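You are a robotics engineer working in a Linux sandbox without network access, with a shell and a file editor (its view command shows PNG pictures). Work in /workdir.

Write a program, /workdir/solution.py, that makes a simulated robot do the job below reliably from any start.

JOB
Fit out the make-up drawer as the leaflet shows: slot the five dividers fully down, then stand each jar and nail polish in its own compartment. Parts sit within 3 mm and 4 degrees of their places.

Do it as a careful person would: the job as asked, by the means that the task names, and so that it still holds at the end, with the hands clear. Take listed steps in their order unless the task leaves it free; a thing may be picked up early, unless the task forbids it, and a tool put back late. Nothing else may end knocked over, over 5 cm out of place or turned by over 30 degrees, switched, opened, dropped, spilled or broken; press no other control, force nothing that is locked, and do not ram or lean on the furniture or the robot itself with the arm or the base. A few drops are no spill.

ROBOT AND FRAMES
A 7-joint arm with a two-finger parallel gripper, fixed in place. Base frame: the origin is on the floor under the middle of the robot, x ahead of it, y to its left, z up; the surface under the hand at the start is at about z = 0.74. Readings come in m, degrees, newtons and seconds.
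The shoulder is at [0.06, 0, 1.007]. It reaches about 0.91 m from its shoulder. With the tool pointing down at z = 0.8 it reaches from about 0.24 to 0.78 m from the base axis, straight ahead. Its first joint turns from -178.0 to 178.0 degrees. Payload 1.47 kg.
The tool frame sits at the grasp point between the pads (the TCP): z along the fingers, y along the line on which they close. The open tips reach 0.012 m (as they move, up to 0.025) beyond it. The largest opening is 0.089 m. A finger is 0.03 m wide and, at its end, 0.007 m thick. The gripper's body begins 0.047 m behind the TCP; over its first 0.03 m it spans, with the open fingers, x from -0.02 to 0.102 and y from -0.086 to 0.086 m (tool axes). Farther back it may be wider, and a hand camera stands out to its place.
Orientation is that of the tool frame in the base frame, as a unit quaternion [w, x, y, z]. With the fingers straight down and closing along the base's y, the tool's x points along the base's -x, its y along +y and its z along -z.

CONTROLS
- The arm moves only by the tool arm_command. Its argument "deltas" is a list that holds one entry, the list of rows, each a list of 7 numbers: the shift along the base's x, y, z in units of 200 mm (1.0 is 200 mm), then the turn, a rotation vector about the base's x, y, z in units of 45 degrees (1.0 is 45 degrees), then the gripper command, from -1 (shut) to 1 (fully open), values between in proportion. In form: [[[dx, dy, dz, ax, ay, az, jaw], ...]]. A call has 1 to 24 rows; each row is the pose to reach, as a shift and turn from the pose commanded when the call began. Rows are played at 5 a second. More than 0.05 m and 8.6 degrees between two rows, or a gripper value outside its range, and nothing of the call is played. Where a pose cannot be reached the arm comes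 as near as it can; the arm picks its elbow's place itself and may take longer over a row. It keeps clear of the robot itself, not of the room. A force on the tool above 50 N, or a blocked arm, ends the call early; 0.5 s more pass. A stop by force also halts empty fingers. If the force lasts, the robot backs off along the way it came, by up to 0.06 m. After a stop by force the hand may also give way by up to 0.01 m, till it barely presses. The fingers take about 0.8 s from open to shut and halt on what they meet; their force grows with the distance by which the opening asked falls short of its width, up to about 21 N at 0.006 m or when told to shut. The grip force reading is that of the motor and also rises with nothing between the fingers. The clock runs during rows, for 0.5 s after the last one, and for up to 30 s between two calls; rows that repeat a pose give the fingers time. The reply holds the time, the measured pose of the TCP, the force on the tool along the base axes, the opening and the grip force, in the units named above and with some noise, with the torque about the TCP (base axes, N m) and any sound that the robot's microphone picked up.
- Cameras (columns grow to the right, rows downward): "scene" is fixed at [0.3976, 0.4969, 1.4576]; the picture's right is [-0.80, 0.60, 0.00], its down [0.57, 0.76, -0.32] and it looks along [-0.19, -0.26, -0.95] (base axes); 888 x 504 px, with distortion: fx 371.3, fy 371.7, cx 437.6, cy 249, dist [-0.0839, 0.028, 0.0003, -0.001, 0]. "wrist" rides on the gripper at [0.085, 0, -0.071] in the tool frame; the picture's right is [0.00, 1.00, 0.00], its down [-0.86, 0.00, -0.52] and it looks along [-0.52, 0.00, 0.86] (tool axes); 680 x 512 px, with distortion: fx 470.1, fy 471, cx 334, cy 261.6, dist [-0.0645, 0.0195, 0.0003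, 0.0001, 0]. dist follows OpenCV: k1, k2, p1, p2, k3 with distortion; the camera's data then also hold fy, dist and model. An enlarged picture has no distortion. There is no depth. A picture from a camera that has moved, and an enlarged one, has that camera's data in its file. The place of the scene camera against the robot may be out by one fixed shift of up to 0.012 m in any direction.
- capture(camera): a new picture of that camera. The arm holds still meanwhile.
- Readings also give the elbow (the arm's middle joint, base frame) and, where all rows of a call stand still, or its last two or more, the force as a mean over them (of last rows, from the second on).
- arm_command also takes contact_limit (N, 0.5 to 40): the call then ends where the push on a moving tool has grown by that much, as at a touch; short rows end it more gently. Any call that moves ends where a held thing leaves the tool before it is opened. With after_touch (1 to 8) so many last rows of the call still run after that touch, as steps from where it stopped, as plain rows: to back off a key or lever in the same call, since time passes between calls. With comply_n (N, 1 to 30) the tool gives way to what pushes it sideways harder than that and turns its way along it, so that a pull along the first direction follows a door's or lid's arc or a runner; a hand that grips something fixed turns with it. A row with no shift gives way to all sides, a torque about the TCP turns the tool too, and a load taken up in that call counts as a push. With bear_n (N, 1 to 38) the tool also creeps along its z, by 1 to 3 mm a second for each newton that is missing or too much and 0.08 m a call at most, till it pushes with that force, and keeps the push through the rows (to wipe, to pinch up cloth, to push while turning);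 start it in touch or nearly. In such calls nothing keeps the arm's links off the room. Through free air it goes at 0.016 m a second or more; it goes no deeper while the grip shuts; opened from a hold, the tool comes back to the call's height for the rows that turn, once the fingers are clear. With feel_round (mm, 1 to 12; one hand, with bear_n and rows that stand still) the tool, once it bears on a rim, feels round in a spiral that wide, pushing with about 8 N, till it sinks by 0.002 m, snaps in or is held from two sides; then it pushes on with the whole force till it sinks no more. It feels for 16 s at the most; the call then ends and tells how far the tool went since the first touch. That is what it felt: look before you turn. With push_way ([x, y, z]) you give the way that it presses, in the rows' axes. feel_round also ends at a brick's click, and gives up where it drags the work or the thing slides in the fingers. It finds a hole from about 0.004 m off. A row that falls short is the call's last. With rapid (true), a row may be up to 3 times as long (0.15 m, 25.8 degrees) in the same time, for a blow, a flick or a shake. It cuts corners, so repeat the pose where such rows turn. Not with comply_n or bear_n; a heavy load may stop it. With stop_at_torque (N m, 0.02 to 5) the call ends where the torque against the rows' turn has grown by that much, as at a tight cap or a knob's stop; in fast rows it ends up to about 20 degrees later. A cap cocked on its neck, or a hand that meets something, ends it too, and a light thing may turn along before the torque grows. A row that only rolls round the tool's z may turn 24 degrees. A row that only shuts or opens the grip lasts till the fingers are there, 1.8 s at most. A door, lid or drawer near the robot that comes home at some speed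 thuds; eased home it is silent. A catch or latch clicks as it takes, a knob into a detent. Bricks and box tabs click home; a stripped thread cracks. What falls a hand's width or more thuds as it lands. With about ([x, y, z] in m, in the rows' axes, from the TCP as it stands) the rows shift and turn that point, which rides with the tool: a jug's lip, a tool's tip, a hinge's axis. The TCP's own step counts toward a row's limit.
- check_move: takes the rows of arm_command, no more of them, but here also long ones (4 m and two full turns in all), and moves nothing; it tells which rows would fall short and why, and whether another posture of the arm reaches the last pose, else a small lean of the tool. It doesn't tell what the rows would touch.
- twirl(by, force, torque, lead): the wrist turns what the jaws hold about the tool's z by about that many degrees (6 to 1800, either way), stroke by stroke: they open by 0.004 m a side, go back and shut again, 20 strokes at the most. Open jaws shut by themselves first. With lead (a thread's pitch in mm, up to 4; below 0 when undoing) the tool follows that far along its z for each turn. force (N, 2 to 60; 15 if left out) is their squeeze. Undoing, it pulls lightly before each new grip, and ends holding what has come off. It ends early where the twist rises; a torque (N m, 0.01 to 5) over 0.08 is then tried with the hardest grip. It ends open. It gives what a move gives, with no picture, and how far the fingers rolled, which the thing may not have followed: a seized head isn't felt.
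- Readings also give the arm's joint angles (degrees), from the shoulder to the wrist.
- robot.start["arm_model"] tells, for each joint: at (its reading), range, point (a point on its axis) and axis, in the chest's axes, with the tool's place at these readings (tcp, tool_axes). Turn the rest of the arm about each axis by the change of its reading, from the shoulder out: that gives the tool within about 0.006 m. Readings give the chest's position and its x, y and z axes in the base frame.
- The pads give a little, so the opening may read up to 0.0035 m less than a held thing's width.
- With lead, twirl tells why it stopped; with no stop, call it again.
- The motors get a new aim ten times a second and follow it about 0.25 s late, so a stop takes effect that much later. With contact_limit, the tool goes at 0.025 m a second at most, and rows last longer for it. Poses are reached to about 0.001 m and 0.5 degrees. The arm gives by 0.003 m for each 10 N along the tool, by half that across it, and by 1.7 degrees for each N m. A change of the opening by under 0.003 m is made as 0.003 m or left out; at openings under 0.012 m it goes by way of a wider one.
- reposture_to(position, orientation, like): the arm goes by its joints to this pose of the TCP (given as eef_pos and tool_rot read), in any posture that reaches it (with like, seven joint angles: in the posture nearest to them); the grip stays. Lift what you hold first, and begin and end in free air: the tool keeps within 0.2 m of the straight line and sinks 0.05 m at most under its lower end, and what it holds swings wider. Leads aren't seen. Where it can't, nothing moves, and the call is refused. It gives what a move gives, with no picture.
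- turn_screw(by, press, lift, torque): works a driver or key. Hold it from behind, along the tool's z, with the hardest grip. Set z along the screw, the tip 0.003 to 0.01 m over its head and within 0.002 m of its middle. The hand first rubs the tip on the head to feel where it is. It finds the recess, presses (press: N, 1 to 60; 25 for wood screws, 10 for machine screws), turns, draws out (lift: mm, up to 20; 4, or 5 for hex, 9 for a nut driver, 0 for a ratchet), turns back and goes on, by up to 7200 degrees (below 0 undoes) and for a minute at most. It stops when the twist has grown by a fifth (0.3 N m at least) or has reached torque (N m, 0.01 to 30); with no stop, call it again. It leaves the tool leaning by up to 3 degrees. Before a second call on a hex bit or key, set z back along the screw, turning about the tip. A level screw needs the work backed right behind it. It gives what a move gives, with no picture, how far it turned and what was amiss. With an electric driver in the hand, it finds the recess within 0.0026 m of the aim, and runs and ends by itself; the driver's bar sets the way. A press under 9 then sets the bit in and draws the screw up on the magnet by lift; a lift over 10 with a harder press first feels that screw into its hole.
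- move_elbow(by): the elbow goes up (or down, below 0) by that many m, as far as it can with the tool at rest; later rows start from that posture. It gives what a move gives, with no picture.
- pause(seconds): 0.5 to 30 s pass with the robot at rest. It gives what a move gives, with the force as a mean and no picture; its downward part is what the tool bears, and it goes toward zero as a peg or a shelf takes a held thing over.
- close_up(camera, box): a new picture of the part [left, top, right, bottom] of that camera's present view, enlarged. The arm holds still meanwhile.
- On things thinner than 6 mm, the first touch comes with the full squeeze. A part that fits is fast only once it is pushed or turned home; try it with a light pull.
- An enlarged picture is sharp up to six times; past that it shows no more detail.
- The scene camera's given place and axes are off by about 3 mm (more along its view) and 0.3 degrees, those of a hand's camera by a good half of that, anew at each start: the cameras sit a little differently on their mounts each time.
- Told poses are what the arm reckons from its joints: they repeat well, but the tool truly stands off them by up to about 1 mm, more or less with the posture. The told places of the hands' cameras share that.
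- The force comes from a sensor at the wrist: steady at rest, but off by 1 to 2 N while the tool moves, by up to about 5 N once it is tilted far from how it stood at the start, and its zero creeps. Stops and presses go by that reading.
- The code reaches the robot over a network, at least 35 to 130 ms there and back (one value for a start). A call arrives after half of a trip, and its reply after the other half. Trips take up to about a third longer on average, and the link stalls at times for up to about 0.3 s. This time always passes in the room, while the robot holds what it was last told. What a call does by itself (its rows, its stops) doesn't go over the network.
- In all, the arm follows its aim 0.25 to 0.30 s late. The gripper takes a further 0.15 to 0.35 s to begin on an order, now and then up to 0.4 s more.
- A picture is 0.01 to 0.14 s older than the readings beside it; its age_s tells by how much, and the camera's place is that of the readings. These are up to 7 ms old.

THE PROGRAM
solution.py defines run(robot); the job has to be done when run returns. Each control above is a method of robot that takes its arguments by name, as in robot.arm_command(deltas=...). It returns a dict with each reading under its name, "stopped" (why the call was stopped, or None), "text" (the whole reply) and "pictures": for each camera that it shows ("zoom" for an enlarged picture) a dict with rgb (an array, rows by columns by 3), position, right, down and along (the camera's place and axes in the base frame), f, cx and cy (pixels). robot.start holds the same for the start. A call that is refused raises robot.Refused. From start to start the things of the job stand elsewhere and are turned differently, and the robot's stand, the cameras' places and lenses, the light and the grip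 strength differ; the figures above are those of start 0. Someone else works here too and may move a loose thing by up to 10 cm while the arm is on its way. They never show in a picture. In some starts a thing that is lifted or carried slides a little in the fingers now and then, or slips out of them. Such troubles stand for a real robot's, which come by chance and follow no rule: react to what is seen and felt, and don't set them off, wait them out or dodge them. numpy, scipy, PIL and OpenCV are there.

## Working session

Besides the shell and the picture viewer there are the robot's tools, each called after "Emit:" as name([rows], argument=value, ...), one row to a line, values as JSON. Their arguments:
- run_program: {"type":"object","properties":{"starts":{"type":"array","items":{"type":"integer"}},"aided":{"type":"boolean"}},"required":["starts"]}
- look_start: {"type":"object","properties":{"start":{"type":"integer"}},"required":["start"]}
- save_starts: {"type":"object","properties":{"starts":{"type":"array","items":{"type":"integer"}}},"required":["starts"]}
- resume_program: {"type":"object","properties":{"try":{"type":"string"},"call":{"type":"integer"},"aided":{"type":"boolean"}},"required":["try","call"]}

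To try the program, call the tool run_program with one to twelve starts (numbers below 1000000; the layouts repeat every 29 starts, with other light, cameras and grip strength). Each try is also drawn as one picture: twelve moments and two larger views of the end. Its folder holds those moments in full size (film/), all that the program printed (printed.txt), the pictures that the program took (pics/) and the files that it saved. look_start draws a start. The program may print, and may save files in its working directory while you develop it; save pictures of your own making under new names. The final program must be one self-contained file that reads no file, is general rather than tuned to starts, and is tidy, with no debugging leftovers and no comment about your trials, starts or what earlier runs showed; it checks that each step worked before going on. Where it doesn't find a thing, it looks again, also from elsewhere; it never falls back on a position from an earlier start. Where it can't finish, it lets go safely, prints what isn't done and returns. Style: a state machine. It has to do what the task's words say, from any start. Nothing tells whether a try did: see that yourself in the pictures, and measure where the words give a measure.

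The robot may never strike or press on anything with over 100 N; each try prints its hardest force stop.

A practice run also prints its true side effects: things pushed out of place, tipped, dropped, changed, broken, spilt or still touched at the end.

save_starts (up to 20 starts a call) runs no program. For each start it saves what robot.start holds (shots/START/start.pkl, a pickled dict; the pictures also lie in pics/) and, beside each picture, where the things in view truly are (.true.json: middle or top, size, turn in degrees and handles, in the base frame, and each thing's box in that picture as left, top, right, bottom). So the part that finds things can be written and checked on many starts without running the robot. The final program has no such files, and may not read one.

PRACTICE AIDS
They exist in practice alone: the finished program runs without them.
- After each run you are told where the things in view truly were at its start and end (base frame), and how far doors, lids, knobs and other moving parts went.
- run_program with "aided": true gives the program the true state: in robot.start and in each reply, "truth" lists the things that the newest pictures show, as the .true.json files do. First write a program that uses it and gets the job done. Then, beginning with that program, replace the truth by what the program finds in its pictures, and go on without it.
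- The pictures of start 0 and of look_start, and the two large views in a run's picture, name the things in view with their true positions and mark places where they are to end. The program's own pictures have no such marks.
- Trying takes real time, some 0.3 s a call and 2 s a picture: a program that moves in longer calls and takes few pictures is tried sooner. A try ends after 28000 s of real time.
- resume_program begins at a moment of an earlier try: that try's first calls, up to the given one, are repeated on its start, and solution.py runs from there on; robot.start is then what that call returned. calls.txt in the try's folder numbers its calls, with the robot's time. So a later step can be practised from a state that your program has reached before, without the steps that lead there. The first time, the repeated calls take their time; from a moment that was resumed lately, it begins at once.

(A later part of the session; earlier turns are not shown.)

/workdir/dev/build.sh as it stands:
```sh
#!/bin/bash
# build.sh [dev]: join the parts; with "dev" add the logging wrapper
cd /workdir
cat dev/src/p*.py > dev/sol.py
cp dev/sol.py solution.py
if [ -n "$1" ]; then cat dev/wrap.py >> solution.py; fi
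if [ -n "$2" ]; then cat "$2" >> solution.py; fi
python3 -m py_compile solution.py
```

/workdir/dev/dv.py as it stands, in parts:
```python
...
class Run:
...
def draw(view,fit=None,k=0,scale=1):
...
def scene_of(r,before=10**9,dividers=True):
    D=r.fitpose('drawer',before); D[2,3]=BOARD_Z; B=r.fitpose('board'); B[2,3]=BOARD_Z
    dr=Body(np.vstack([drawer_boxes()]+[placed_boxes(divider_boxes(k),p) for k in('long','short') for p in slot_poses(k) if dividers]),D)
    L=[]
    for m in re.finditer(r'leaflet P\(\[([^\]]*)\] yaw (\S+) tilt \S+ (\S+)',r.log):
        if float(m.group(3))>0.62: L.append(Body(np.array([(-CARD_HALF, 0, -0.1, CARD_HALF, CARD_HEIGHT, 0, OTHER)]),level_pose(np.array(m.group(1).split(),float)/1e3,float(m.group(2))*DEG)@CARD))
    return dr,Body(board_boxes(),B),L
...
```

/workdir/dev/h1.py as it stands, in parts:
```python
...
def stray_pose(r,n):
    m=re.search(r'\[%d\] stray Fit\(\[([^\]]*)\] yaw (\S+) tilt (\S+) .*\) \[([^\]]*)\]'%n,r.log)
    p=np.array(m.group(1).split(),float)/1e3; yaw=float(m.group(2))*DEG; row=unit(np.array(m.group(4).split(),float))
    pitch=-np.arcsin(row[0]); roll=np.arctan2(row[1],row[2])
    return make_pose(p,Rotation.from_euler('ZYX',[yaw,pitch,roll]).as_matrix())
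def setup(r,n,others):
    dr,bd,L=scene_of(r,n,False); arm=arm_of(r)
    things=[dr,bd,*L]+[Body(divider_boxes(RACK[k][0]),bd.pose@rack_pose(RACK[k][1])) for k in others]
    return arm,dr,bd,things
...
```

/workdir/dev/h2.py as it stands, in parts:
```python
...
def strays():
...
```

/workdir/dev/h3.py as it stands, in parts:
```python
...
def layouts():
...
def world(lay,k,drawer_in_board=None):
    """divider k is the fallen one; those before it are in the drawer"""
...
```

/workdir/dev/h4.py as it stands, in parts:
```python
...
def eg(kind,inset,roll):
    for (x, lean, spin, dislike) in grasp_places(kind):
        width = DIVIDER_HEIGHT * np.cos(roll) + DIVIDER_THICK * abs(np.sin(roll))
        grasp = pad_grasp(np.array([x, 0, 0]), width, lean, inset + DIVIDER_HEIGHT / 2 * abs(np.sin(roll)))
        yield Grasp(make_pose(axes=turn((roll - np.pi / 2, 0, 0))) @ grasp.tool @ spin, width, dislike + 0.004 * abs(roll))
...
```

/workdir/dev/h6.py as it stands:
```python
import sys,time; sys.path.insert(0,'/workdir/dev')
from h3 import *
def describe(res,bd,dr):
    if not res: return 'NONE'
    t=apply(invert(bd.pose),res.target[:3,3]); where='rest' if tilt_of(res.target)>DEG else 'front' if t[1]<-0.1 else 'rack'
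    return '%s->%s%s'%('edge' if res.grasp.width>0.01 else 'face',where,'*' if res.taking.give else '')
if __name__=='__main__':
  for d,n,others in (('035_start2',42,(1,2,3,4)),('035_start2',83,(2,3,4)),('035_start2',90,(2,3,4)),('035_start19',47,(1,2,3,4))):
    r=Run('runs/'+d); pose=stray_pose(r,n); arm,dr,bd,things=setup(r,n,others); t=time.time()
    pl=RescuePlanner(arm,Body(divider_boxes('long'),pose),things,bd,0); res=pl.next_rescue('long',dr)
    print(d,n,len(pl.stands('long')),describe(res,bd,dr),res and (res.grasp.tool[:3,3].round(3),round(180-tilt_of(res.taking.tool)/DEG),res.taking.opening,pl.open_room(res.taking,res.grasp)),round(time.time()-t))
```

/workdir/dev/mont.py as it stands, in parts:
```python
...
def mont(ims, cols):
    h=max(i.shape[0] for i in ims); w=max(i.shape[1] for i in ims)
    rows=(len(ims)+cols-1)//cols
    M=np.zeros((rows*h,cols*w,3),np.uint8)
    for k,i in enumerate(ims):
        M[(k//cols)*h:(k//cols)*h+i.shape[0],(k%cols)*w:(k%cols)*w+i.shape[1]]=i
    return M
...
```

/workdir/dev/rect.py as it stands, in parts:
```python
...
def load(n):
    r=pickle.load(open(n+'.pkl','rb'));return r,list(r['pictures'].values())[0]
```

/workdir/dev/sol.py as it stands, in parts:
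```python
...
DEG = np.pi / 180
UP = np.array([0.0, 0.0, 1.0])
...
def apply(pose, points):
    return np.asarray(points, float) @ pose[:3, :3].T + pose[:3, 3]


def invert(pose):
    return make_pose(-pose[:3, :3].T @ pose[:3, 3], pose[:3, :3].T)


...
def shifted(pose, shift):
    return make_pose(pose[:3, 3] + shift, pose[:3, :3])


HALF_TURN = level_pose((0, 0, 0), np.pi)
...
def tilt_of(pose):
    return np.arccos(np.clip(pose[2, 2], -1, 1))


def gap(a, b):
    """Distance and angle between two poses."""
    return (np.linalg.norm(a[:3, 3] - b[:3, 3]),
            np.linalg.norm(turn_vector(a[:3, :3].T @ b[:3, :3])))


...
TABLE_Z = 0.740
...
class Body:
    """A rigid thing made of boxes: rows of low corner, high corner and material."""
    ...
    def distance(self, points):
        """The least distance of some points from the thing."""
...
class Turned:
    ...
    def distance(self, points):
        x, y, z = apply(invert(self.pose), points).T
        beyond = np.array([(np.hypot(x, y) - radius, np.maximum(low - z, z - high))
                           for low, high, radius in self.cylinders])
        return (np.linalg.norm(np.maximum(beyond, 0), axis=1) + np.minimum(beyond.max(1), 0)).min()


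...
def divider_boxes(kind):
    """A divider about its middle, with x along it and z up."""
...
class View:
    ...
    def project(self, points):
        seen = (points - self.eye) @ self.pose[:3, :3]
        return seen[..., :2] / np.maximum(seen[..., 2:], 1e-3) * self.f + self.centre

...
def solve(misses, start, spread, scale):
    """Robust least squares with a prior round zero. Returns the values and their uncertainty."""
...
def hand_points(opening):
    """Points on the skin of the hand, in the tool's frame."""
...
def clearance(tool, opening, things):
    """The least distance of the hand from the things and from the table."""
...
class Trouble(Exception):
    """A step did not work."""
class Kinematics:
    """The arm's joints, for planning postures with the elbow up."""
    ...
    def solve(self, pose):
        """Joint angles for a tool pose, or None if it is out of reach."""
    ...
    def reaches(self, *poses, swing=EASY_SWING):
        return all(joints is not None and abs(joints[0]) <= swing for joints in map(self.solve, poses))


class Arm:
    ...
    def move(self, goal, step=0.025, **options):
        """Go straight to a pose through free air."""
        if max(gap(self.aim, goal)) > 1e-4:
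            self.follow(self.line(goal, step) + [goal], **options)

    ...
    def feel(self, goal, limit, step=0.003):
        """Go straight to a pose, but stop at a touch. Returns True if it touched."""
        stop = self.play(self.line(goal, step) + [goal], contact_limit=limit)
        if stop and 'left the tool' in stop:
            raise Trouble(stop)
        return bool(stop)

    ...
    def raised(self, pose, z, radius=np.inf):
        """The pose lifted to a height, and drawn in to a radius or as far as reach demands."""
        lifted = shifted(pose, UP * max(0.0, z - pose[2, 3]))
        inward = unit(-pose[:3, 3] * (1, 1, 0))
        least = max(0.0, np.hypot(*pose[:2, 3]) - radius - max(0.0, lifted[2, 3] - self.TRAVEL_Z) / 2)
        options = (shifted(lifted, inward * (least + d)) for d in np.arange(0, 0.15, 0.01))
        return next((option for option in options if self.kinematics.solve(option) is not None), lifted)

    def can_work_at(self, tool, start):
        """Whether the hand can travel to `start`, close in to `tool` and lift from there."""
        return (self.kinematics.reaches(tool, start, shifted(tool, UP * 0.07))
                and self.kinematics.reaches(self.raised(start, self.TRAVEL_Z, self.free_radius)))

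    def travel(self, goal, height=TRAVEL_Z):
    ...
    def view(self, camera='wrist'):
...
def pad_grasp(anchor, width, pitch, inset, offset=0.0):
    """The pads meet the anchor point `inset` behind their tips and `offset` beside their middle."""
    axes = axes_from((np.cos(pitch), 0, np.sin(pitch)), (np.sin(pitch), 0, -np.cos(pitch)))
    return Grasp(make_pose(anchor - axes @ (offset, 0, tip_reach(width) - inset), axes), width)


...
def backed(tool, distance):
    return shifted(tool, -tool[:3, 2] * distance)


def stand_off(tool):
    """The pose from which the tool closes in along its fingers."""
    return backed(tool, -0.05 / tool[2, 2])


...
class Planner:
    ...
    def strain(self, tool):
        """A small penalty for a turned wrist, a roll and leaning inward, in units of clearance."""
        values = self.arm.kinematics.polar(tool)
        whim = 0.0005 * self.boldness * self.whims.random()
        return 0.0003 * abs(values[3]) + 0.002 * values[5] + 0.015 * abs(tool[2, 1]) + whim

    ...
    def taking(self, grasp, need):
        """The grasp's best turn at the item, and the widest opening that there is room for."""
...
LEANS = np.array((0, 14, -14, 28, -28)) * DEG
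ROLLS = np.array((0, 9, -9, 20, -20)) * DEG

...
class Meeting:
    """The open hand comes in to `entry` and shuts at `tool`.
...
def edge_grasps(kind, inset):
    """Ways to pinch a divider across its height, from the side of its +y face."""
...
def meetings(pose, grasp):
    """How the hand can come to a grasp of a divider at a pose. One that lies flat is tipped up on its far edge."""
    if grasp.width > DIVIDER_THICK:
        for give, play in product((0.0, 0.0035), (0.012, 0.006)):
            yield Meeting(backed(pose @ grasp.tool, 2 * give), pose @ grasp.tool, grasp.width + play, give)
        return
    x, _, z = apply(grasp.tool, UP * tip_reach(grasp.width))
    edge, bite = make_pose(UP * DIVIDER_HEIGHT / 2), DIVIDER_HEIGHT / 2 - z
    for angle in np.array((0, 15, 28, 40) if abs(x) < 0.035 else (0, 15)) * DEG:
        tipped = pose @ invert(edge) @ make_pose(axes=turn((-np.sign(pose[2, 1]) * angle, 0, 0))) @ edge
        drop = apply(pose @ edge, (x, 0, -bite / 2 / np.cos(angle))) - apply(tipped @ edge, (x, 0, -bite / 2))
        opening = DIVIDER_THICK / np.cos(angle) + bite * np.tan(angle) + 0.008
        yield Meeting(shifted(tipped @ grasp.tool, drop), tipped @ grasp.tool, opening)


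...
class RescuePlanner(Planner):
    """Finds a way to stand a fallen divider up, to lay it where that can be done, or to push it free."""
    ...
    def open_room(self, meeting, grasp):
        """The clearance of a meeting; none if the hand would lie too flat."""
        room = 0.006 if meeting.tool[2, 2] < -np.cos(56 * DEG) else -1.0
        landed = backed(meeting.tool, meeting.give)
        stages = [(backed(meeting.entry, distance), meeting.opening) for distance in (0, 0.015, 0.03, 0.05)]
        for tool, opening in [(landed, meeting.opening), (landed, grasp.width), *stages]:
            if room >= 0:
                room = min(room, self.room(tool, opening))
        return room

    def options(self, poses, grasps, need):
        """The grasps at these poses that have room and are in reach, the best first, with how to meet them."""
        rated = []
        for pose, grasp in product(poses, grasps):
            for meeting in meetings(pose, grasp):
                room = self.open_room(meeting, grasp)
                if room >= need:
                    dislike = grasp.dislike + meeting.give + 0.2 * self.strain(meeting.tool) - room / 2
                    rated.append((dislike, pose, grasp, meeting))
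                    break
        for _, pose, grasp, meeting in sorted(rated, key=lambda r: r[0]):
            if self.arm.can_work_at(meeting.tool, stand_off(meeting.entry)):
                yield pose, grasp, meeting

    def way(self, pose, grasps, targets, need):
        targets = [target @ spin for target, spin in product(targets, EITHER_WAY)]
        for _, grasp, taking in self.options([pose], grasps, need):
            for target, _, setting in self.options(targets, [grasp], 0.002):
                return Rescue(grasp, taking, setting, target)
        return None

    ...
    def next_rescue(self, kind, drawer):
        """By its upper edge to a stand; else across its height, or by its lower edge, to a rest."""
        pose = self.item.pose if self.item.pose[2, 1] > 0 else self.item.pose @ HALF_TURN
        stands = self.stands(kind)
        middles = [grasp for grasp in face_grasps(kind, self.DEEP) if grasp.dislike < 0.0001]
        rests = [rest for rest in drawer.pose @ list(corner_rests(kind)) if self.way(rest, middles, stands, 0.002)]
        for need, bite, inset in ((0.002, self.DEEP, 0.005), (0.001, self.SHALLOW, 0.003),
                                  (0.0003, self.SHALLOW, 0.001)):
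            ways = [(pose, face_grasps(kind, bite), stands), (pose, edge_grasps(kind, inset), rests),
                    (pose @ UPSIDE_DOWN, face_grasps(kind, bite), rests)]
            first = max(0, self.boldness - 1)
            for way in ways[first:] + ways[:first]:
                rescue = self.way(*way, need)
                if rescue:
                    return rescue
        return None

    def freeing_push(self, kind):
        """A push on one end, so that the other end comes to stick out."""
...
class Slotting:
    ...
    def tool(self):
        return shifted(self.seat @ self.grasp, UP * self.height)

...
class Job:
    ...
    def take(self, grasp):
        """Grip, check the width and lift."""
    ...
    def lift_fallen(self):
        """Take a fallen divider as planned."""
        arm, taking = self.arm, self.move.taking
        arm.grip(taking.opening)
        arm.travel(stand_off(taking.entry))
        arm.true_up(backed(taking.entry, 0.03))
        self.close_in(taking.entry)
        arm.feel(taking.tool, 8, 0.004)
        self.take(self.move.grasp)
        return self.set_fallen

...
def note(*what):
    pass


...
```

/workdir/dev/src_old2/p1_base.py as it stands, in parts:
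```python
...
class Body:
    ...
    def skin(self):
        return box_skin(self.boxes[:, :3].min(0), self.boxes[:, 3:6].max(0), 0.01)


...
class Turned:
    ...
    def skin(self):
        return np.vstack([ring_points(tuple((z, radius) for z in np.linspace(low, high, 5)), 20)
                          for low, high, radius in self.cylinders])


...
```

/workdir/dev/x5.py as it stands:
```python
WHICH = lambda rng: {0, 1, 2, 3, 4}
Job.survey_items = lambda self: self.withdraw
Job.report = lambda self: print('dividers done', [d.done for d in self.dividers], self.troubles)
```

```bash
cd /workdir; cat > dev/h7.py <<'E'
import sys,time; sys.path.insert(0,'/workdir/dev')
from h4 import *
E
sed -i 's/^if sys.argv\[1\]==.a.:/if __name__!="__main__": pass\nelif sys.argv[1]=="a":/' dev/h4.py
cat >> dev/h7.py <<'E'
for d,n,others in (('035_start2',42,(1,2,3,4)),('035_start2',67,(2,3,4)),('035_start2',83,(2,3,4)),('035_start2',105,(2,3,4))):
    r=Run('runs/'+d); pose=stray_pose(r,n); arm,dr,bd,things=setup(r,n,others)
    pl=RescuePlanner(arm,Body(divider_boxes('long'),pose),things,bd,0)
    pose=pose if pose[2,1]>0 else pose@HALF_TURN
    print(n,'tilt',round(tilt_of(pose)/DEG-90))
    for ro in (-20,-14,-11,-9,-7,-5,-3):
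        best=None
        for g in eg('long',0.001,ro*DEG):
            if abs(g.tool[0,3])>0.06: continue
            t=backed(pose@g.tool,0.0035); op=g.width+0.006
            pts=apply(t,hand_points(round(op,3))); skin=hand_points(round(op,3))
            parts=(pts[:,2].min()-TABLE_Z,bd.distance(pts),pl.clutter.distance(apply(t,skin[skin[:,2]<-0.04])),min(x.distance(pts) for x in things if x is not bd))
            if best is None or min(parts)>min(best): best=parts
        print('   roll',ro,'table/board/clutter/others',(np.array(best)*1e3).round(1))
E
python3 dev/h7.py; grep -o '"name": "[^"]*"' shots/2/pics/*scene*.true.json 2>/dev/null | head -30
```

```text
42 tilt 19
   roll -20 table/board/clutter/others [ 3.1 -3.4  9.6 15.1]
   roll -14 table/board/clutter/others [ 3.4 -1.1  4.9 24.4]
   roll -11 table/board/clutter/others [ 2.8  1.1  2.  29.1]
   roll -9 table/board/clutter/others [ 2.5  2.6  0.1 29.8]
   roll -7 table/board/clutter/others [ 2.1  4.1 -2.  30.5]
   roll -5 table/board/clutter/others [ 1.7  5.5 -4.1 31.2]
   roll -3 table/board/clutter/others [ 1.4  6.9 -6.3 32.1]
67 tilt 19
   roll -20 table/board/clutter/others [ 3.3 -3.7 10.  37.5]
   roll -14 table/board/clutter/others [ 4.1 -0.5  5.7 49.2]
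   roll -11 table/board/clutter/others [ 3.5  1.7  2.8 54.9]
   roll -9 table/board/clutter/others [ 3.1  3.2  0.9 58.7]
   roll -7 table/board/clutter/others [ 2.8  4.6 -1.2 62.3]
   roll -5 table/board/clutter/others [ 2.4  6.1 -3.3 64.3]
   roll -3 table/board/clutter/others [ 2.1  7.5 -5.5 65.2]
83 tilt 15
   roll -20 table/board/clutter/others [ 1.1 -1.7 10.7 35.4]
   roll -14 table/board/clutter/others [ 5.  -2.8  9.  47.2]
   roll -11 table/board/clutter/others [ 4.4 -0.6  6.3 53.4]
   roll -9 table/board/clutter/others [ 4.   0.9  4.5 57.5]
   roll -7 table/board/clutter/others [ 3.7  2.3  2.6 61.4]
   roll -5 table/board/clutter/others [ 3.3  3.8  0.6 65.2]
   roll -3 table/board/clutter/others [ 3.   5.3 -1.5 69.1]
105 tilt 15
   roll -20 table/board/clutter/others [ 0.7 -2.  11.1 33.9]
   roll -14 table/board/clutter/others [ 5.3 -3.2  9.8 45.7]
   roll -11 table/board/clutter/others [ 4.7 -1.   7.2 51.9]
   roll -9 table/board/clutter/others [ 4.4  0.5  5.4 56. ]
   roll -7 table/board/clutter/others [ 4.   1.9  3.6 60. ]
   roll -5 table/board/clutter/others [ 3.7  3.4  1.6 63.8]
   roll -3 table/board/clutter/others [ 3.3  4.9 -0.4 67.7]
"name": "make-up drawer"
"name": "long divider"
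"name": "long divider"
"name": "short divider"
"name": "short divider"
"name": "short divider"
"name": "pink jar"
"name": "blue jar"
"name": "yellow jar"
"name": "red nail polish"
"name": "purple nail polish"
"name": "teal nail polish"
"name": "green work board"
"name": "drawer leaflet"
```

```bash
cd /workdir; cat > dev/h8.py <<'E'
import sys; sys.path.insert(0,'/workdir/dev')
from h1 import *
r=Run('runs/035_start2'); ns=[n for n in sorted(r.files) if n<=42][-3:]+[n for n in sorted(r.files) if n<=83][-1:]
dr,bd,L=scene_of(r,42,False); ims=[]
for n in ns:
    v=r.view(n); im=draw(v)
    for z,c in ((-0.009,(0,255,255)),(0.055,(0,0,255))):
        p=v.project(apply(bd.pose,[(-0.37,y,z) for y in np.linspace(-.15,.15,13)]))
        for q in p: cv2.circle(im,tuple(np.clip(q,-999,2000).astype(int).tolist()),2,c,-1)
    ims.append(im)
cv2.imwrite('dev/m0.png',mont(ims,2))
E
python3 dev/h8.py
```

```text
(no output)
```

View /workdir/dev/m0.png

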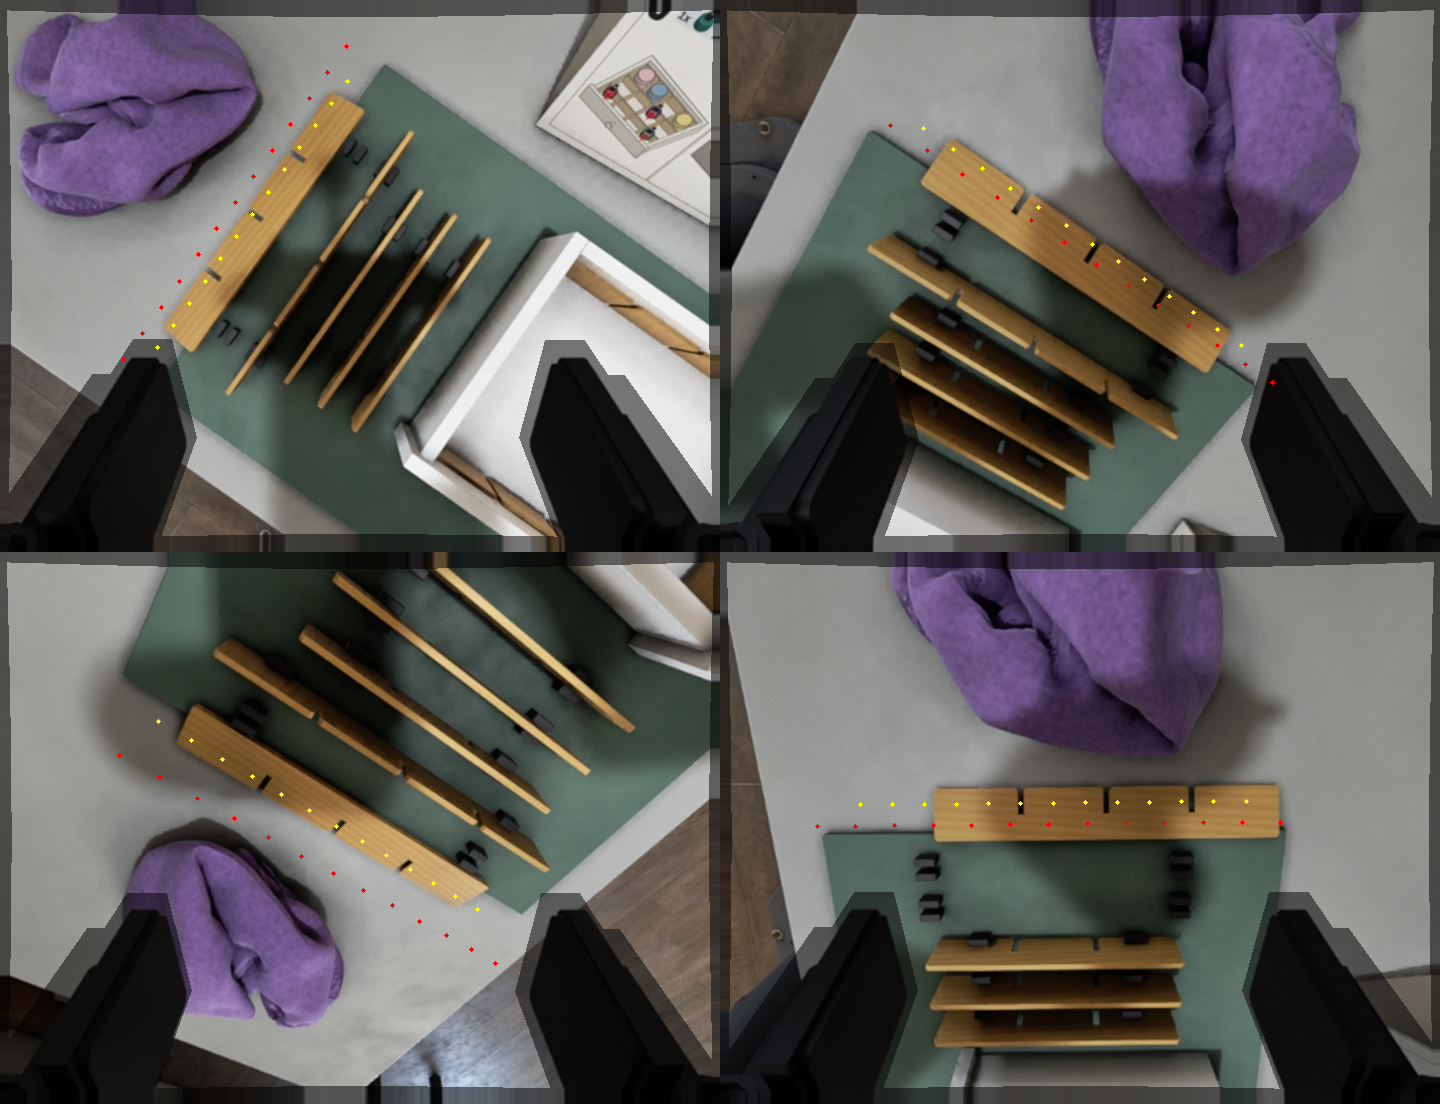

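```bash
cd /workdir; python3 - <<'E'
p='dev/src/p5_plan.py'; s=open(p).read()
def rep(a,b):
    global s
    assert s.count(a)==1,a
    s=s.replace(a,b)
rep('(0, 9, -9, 20, -20)','(0, 6, -6, 20, -20)')
rep('product((0.0, 0.0035), (0.012, 0.006))','product((0.0, 0.0025), (0.012, 0.006))')
rep('backed(pose @ grasp.tool, 2 * give)','backed(pose @ grasp.tool, 4 * give)')
rep('''        landed = backed(meeting.tool, meeting.give)
        stages = [(backed(meeting.entry, distance), meeting.opening) for distance in (0, 0.015, 0.03, 0.05)]
        for tool, opening in [(landed, meeting.opening), (landed, grasp.width), *stages]:
            if room >= 0:
                room = min(room, self.room(tool, opening))
        return room
''','''        for opening in (meeting.opening, grasp.width):
            if room >= 0:
                room = min(room, clearance(backed(meeting.tool, meeting.give), opening, self.things))
        for distance in (0, 0.015, 0.03, 0.05):
            if room >= 0:
                room = min(room, self.room(backed(meeting.entry, distance), meeting.opening))
        return room
''')
rep('''                    dislike = grasp.dislike + meeting.give + 0.2 * self.strain(meeting.tool) - room / 2
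''','''                    whim = 0.0015 * max(0, self.boldness - 1) * self.whims.random()
                    dislike = grasp.dislike + meeting.give + 0.2 * self.strain(meeting.tool) - room / 2 + whim
''')
open(p,'w').write(s)
p='dev/src/p7_job.py'; s=open(p).read()
rep('''        arm.feel(taking.tool, 8, 0.004)
        self.take(self.move.grasp)
''','''        arm.feel(taking.tool, 8, 0.0015 if taking.give else 0.004)
        note('landed', (arm.pose - taking.tool)[:3, 3] * 1e3, taking.give, arm.reading)
        if taking.give and gap(arm.pose, taking.tool)[0] > taking.give + 0.0015:
            raise Trouble('the fingers met something')
        self.take(self.move.grasp)
''')
open(p,'w').write(s)
E
cat dev/src/p*.py > dev/sol.py; python3 dev/h6.py | sed 's/np.float64//g'
cat > dev/h9.py <<'E'
import sys,time; sys.path.insert(0,'/workdir/dev')
from h6 import *
S=[s for s in pickle.load(open('dev/strays.pkl','rb')) if not s['laid'] and (tilt_of(s['B'])>4*DEG or abs(s['B'][2,3]-0.02)>0.003) and s['run']!='018_start9']
LY=layouts(); js=[int(a) for a in sys.argv[1:]]
for s in S:
    k=min(s['done'],1) if s['kind']=='long' else int(np.clip(s['done'],2,4))
    row=[]
    for j in js:
        arm,dr,bd,things=world(LY[j],k,s['DB'])
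        pl=RescuePlanner(arm,Body(divider_boxes(s['kind']),bd.pose@s['B']),things,bd,1); res=pl.next_rescue(s['kind'],dr)
        d=describe(res,bd,dr)
        if not res:
            if k in (0,2,3):
                pl2=RescuePlanner(arm,pl.item,things[:len(things)-(4-k)]+things[len(things)-(4-k)+1:],bd,1)
                d+='/nb:'+describe(pl2.next_rescue(s['kind'],dr),bd,dr)
            if d.endswith('NONE'): d+='/push' if pl.freeing_push(s['kind']) else '/STUCK'
        row.append(d)
    print(s['run'],s['kind'][0],k,(s['B'][:3,3]*1e3).round().astype(int),'t%.0f'%(tilt_of(s['B'])/DEG),' '.join(row),flush=True)
E
(python3 dev/h9.py 23 > /tmp/h9_23.txt 2>&1 &) ; timeout 520 python3 dev/h9.py 8 > /tmp/h9_8.txt 2>&1; wc -l /tmp/h9_*.txt
```

```text
035_start2 42 3 NONE None 5
035_start2 83 3 edge->rest* (array([ 0.106,  0.021, -0.002]), 9, (0.05219898966780155), (0.001051391315631145)) 6
035_start2 90 3 edge->rest* (array([ 0.106,  0.021, -0.002]), 11, (0.05219898966780155), (0.0030235295286098474)) 5
035_start19 47 3 edge->rest (array([0.   , 0.019, 0.   ]), 15, (0.052000000000000005), 0.006) 16
  27 /tmp/h9_23.txt
  44 /tmp/h9_8.txt
  71 total
```

```bash
cd /workdir; cat > dev/h10.py <<'E'
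import sys,time; sys.path.insert(0,'/workdir/dev')
from h6 import *
for d,n,others in (('035_start2',42,(1,2,3,4)),('035_start2',67,(2,3,4))):
    r=Run('runs/'+d); pose=stray_pose(r,n); arm,dr,bd,things=setup(r,n,others)
    pl=RescuePlanner(arm,Body(divider_boxes('long'),pose),things,bd,0)
    pose=pose if pose[2,1]>0 else pose@HALF_TURN
    rooms=[(pl.open_room(m,g),g,m) for g in edge_grasps('long',0.001) for m in meetings(pose,g)]
    ok=[x for x in rooms if x[0]>=0.0003]
    reach=[x for x in ok if arm.can_work_at(x[2].tool,stand_off(x[2].entry))]
    print(n,max(x[0] for x in rooms),len(ok),len(reach),sorted({float(round(x[1].tool[0,3],2)) for x in reach}), describe(pl.next_rescue('long',dr),bd,dr))
    g=[g for g in edge_grasps('long',0.001) if abs(g.dislike-0.004*6*DEG)<1e-6]
    for q in g:
        m=list(meetings(pose,q))[-1]
        print('  ',round(180-tilt_of(m.tool)/DEG),[round(1e3*clearance(backed(m.tool,m.give),o,things),1) for o in (m.opening,q.width)],[round(1e3*pl.room(backed(m.entry,dd),m.opening),1) for dd in (0,.015,.03,.05)])
E
python3 dev/h10.py| sed 's/np.float64//g'; sleep 200; paste -d'|' /tmp/h9_8.txt <(awk '{print $NF}' /tmp/h9_23.txt)
```

```text
42 0.0011430487565787795 18 2 [0.06] NONE
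   25 [(-5.1), (-4.5)] [(-15.0), (-1.4), (12.2), (30.3)]
   13 [(0.8), (0.8)] [(3.2), (17.8), (32.4), (51.9)]
   25 [(-5.1), (-4.5)] [(-15.0), (-1.4), (12.2), (30.3)]
   13 [(0.8), (0.8)] [(3.2), (17.8), (32.4), (51.9)]
67 0.002208331506875383 24 2 [0.06] NONE
   25 [(-4.6), (-4.0)] [(-14.4), (-0.8), (12.8), (31.0)]
   13 [(1.3), (1.3)] [(3.8), (18.4), (33.1), (52.6)]
   25 [(-4.6), (-4.0)] [(-14.4), (-0.8), (12.8), (31.0)]
   13 [(1.3), (1.3)] [(3.8), (18.4), (33.1), (52.6)]
018_start0 l 1 [-292    0   21] t4 face->front|face->front
018_start0 s 2 [-236    1   29] t55 edge->rest|face->front
018_start0 s 2 [-242    3   22] t65 NONE/nb:edge->rest|NONE/nb:edge->rest
018_start3 s 3 [-66  22  76] t3 face->front|face->front
018_start7 l 1 [-241  -49   21] t12 face->rack|face->front
018_start7 l 1 [-268 -132   18] t33 face->front|face->front
018_start7 s 3 [-245    1   17] t91 edge->rest|edge->rest
018_start7 s 3 [-212  -28   16] t91 edge->rest|edge->rest
019_start0 s 2 [-234    2   29] t55 edge->rest|face->front
019_start0 s 4 [-169   -4   12] t115 NONE/push|NONE/push
019_start12 l 0 [-331   -6   16] t91 edge->rest|NONE/nb:edge->rest*
019_start12 l 1 [-288    1   28] t8 face->front|face->front
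019_start12 s 3 [-194    7   34] t0 face->rack|face->rack
019_start12 s 4 [ 8 24 69] t11 face->rack|face->rack
019_start3 s 3 [-66  23  64] t2 face->rack|face->rack
019_start9 l 0 [-266  -55   23] t33 face->front|face->front
019_start9 l 1 [-18  52  59] t15 face->front|face->front
019_start9 s 4 [-200    0   28] t39 edge->rest*|edge->rest*
019_start9 s 4 [-206   -2   17] t92 edge->rest|edge->rest
020_start0 s 4 [-187   -2   29] t5 face->rack|face->rack
020_start16 l 0 [ 0 -5 55] t14 face->front|face->front
020_start16 l 1 [-12  55  25] t2 face->front|face->front
020_start16 s 4 [-65  22  64] t3 face->rack|face->rack
020_start16 s 4 [-107   27   56] t91 face->rack|face->rack
020_start16 s 4 [-169   -1   12] t66 face->front|NONE/push
020_start2 l 0 [-323   -2   28] t4 face->front|NONE/nb:NONE/STUCK
020_start2 l 0 [-328  -31   16] t87 edge->rest|NONE/nb:edge->rest
020_start2 l 0 [-328   11   16] t85 NONE/nb:edge->rest|NONE/nb:edge->rest*
020_start2 l 0 [-321   43   12] t87 NONE/nb:edge->rest*|NONE/nb:NONE/STUCK
020_start5 l 1 [ 0 -9 26] t0 face->front|face->front
020_start5 l 1 [-291   -1   28] t4 face->front|face->front
020_start5 s 3 [-46  27  55] t90 face->rack|face->rack
020_start5 s 4 [ 0 18 25] t4 face->front|face->front
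022_start311 l 0 [-324   -1   23] t0 face->rack|NONE/nb:NONE/STUCK
023_start319 s 4 [-182   -3   31] t19 face->front|face->front
023_start331 l 1 [-276    0   22] t65 face->rack|face->front
024_start13 l 0 [-328    0   28] t7 face->rack|NONE/nb:NONE/STUCK
024_start2 l 0 [-19  -3  58] t15 face->front|face->front
035_start13 l 0 [-265  -48   22] t26 face->front|face->front
035_start13 s 4 [-17  12  53] t93 edge->rest|edge->rest
035_start19 l 0 [-18  -3  40] t96 edge->rest|edge->rest
035_start2 l 0 [-357    2   -1] t109 NONE/nb:NONE/push|NONE/nb:NONE/STUCK
035_start2 l 1 [-364   41   -2] t105 NONE/STUCK|NONE/STUCK
035_start6 l 0 [-30  -1  60] t16 face->front|face->front
|edge->rest
```

```bash
cd /workdir; pkill -f h9.py; python3 - <<'E'
p='dev/src/p5_plan.py'; s=open(p).read()
def rep(a,b):
    global s
    assert s.count(a)==1,a
    s=s.replace(a,b)
rep('''    def options(self, poses, grasps, need):
''','''    def options(self, poses, grasps, need, swing=Kinematics.EASY_SWING):
''')
rep('''                    whim = 0.0015 * max(0, self.boldness - 1) * self.whims.random()
                    dislike = grasp.dislike + meeting.give + 0.2 * self.strain(meeting.tool) - room / 2 + whim
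                    rated.append((dislike, pose, grasp, meeting))
''','''                    off_middle = abs((invert(self.board.pose) @ pose)[1, 3])
                    whim = 0.0015 * max(0, self.boldness - 1) * self.whims.random()
                    dislike = grasp.dislike + meeting.give + 0.03 * off_middle + 0.2 * self.strain(meeting.tool)
                    rated.append((dislike + whim - room / 2, pose, grasp, meeting))
''')
rep('''            if self.arm.can_work_at(meeting.tool, stand_off(meeting.entry)):
''','''            if self.arm.can_work_at(meeting.tool, stand_off(meeting.entry), swing):
''')
rep('''        for _, grasp, taking in self.options([pose], grasps, need):
''','''        swing = Kinematics.EASY_SWING if need >= 0.002 else Kinematics.SWING
        for _, grasp, taking in self.options([pose], grasps, need, swing):
''')
rep('''        for need, bite, inset in ((0.002, self.DEEP, 0.005), (0.001, self.SHALLOW, 0.003),
''','''        drops = [shifted(rest, UP * 0.004) for rest in rests]  # a finger may land on the wall first
        for need, bite, inset in ((0.002, self.DEEP, 0.005), (0.001, self.SHALLOW, 0.003),
''')
rep('(pose, edge_grasps(kind, inset), rests)','(pose, edge_grasps(kind, inset), drops)')
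open(p,'w').write(s)
p='dev/src/p4_arm.py'; s=open(p).read()
rep('''    def can_work_at(self, tool, start):
        """Whether the hand can travel to `start`, close in to `tool` and lift from there."""
        return (self.kinematics.reaches(tool, start, shifted(tool, UP * 0.07))
                and self.kinematics.reaches(self.raised(start, self.TRAVEL_Z, self.free_radius)))
''','''    def can_work_at(self, tool, start, swing=Kinematics.EASY_SWING):
        """Whether the hand can travel to `start`, close in to `tool` and lift from there."""
        return (self.kinematics.reaches(tool, start, shifted(tool, UP * 0.07), swing=swing)
                and self.kinematics.reaches(self.raised(start, self.TRAVEL_Z, self.free_radius), swing=swing))
''')
open(p,'w').write(s)
E
cat dev/src/p*.py > dev/sol.py; python3 dev/h6.py | sed 's/np.float64//g'
sed -i "s/^for s in S:/for s in [s for s in S if not os.environ.get('FAR') or (s['kind']=='long' and s['B'][0,3]<-0.28)]:/" dev/h9.py
(FAR=1 timeout 500 python3 dev/h9.py 23 0 > /tmp/h9_a.txt 2>&1 &) ; FAR=1 timeout 500 python3 dev/h9.py 21 11 > /tmp/h9_b.txt 2>&1; sleep 20;  paste -d'|' /tmp/h9_a.txt <(awk '{print $(NF-1),$NF}' /tmp/h9_b.txt)
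```

```text
035_start2 42 3 edge->rest* (array([ 0.064,  0.021, -0.002]), 13, (0.046198989667801546), (0.0009836024889023909)) 4
035_start2 83 3 edge->rest* (array([ 0.085,  0.021, -0.002]), 9, (0.05219898966780155), (0.0010003696936999873)) 5
035_start2 90 3 edge->rest* (array([ 0.106,  0.019, -0.002]), 11, (0.05219898966780155), (0.001062983716742072)) 3
035_start19 47 3 edge->rest (array([0.   , 0.019, 0.   ]), 15, (0.052000000000000005), 0.006) 15
018_start0 l 1 [-292    0   21] t4 face->front face->front|face->front face->rack
019_start12 l 0 [-331   -6   16] t91 NONE/nb:edge->rest edge->rest|edge->rest edge->rest
019_start12 l 1 [-288    1   28] t8 face->front face->front|face->front face->front
020_start2 l 0 [-323   -2   28] t4 NONE/nb:NONE/STUCK face->front|face->front face->front
020_start2 l 0 [-328  -31   16] t87 NONE/nb:edge->rest edge->rest|NONE/nb:edge->rest edge->rest
020_start2 l 0 [-328   11   16] t85 NONE/nb:edge->rest NONE/nb:edge->rest|NONE/nb:edge->rest NONE/nb:edge->rest
020_start2 l 0 [-321   43   12] t87 NONE/nb:edge->rest* NONE/nb:edge->rest*|NONE/nb:edge->rest* NONE/nb:edge->rest*
020_start5 l 1 [-291   -1   28] t4 face->front face->front|face->front face->rack
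022_start311 l 0 [-324   -1   23] t0 NONE/nb:NONE/STUCK face->front|face->front face->front
024_start13 l 0 [-328    0   28] t7 NONE/nb:NONE/STUCK face->front|NONE/nb:NONE/STUCK NONE/nb:NONE/STUCK
|NONE/nb:NONE/STUCK NONE/nb:NONE/STUCK
|NONE/STUCK NONE/STUCK
```

```bash
cd /workdir; cat > dev/h11.py <<'E'
import sys,time; sys.path.insert(0,'/workdir/dev')
from h6 import *
S=pickle.load(open('dev/strays.pkl','rb')); LY=layouts()
for name,j in (('022_start311',23),('024_start13',23),('024_start13',21),('024_start13',11)):
    s=[s for s in S if s['run']==name][0]
    arm,dr,bd,things=world(LY[j],0,s['DB']); K=arm.kinematics
    pose=bd.pose@s['B']; pose=pose if pose[:2,0]@pose[:2,3]>0 else pose@HALF_TURN
    pl=RescuePlanner(arm,Body(divider_boxes('long'),pose),things,bd,1)
    print(name,j,'free',round(arm.free_radius,3))
    for x in (0,-0.04,-0.085,-0.12):
        row=[]
        for lean in (0,14,28,34,40):
            g=pad_grasp(np.array([x,0,0.01]),0.004,lean*DEG,0); t=pose@g.tool; st=stand_off(t)
            js=[K.solve(q) for q in (t,st,shifted(t,UP*.07),arm.raised(st,arm.TRAVEL_Z,arm.free_radius))]
            row.append('%d:%s r%.0f'%(lean,'/'.join('-' if q is None else '%.0f'%(q[0]/DEG) for q in js),1e3*pl.open_room(Meeting(t,t,0.012),g)))
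        print('  ',x,' | '.join(row))
E
python3 dev/h11.py
```

```text
022_start311 23 free 0.635
   0 0:-/-/-/99 r6 | 14:-/-/-/104 r6 | 28:105/-/105/- r6 | 34:106/-/106/- r6 | 40:-/-/-/- r6
   -0.04 0:-/-/-/101 r6 | 14:104/105/-/106 r6 | 28:-/-/-/- r6 | 34:-/-/-/- r6 | 40:-/-/-/- r6
   -0.085 0:-/-/-/104 r6 | 14:-/-/-/- r6 | 28:-/-/-/- r6 | 34:-/-/-/- r6 | 40:-/-/-/- r6
   -0.12 0:106/106/106/106 r6 | 14:-/-/-/- r6 | 28:-/-/-/- r6 | 34:-/-/-/- r6 | 40:-/-/-/- r6
024_start13 23 free 0.635
   0 0:-/-/-/100 r6 | 14:-/-/-/105 r6 | 28:-/-/-/- r6 | 34:-/-/-/- r6 | 40:-/-/-/- r6
   -0.04 0:-/-/-/102 r6 | 14:-/-/-/- r6 | 28:-/-/-/- r6 | 34:-/-/-/- r6 | 40:-/-/-/- r6
   -0.085 0:-/-/-/104 r6 | 14:-/-/-/- r6 | 28:-/-/-/- r6 | 34:-/-/-/- r6 | 40:-/-/-/- r6
   -0.12 0:-/-/-/106 r6 | 14:-/-/-/- r6 | 28:-/-/-/- r6 | 34:-/-/-/- r6 | 40:-/-/-/- r6
024_start13 21 free 0.702
   0 0:-/-/-/99 r6 | 14:-/-/-/104 r6 | 28:-/-/-/- r6 | 34:-/-/-/- r6 | 40:-/-/-/- r6
   -0.04 0:-/-/-/101 r6 | 14:-/-/-/106 r6 | 28:-/-/-/- r6 | 34:-/-/-/- r6 | 40:-/-/-/- r6
   -0.085 0:-/-/-/104 r6 | 14:-/-/-/- r6 | 28:-/-/-/- r6 | 34:-/-/-/- r6 | 40:-/-/-/- r6
   -0.12 0:-/-/-/106 r6 | 14:-/-/-/- r6 | 28:-/-/-/- r6 | 34:-/-/-/- r6 | 40:-/-/-/- r6
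024_start13 11 free 0.681
   0 0:-/-/-/97 r6 | 14:-/-/-/101 r6 | 28:-/-/-/105 r6 | 34:103/106/-/- r6 | 40:104/-/105/- r6
   -0.04 0:-/-/-/99 r6 | 14:-/-/-/103 r6 | 28:105/-/105/- r6 | 34:106/-/106/- r6 | 40:-/-/-/- r6
   -0.085 0:-/-/-/101 r6 | 14:-/-/-/106 r6 | 28:-/-/-/- r6 | 34:-/-/-/- r6 | 40:-/-/-/- r6
   -0.12 0:-/-/-/103 r6 | 14:-/-/-/- r6 | 28:-/-/-/- r6 | 34:-/-/-/- r6 | 40:-/-/-/- r6
```

```bash
cd /workdir; pkill -f h9.py; cat dev/xdrop.py dev/x5.py > /tmp/extra.py; dev/build.sh dev /tmp/extra.py
```

```text
(no output)
```

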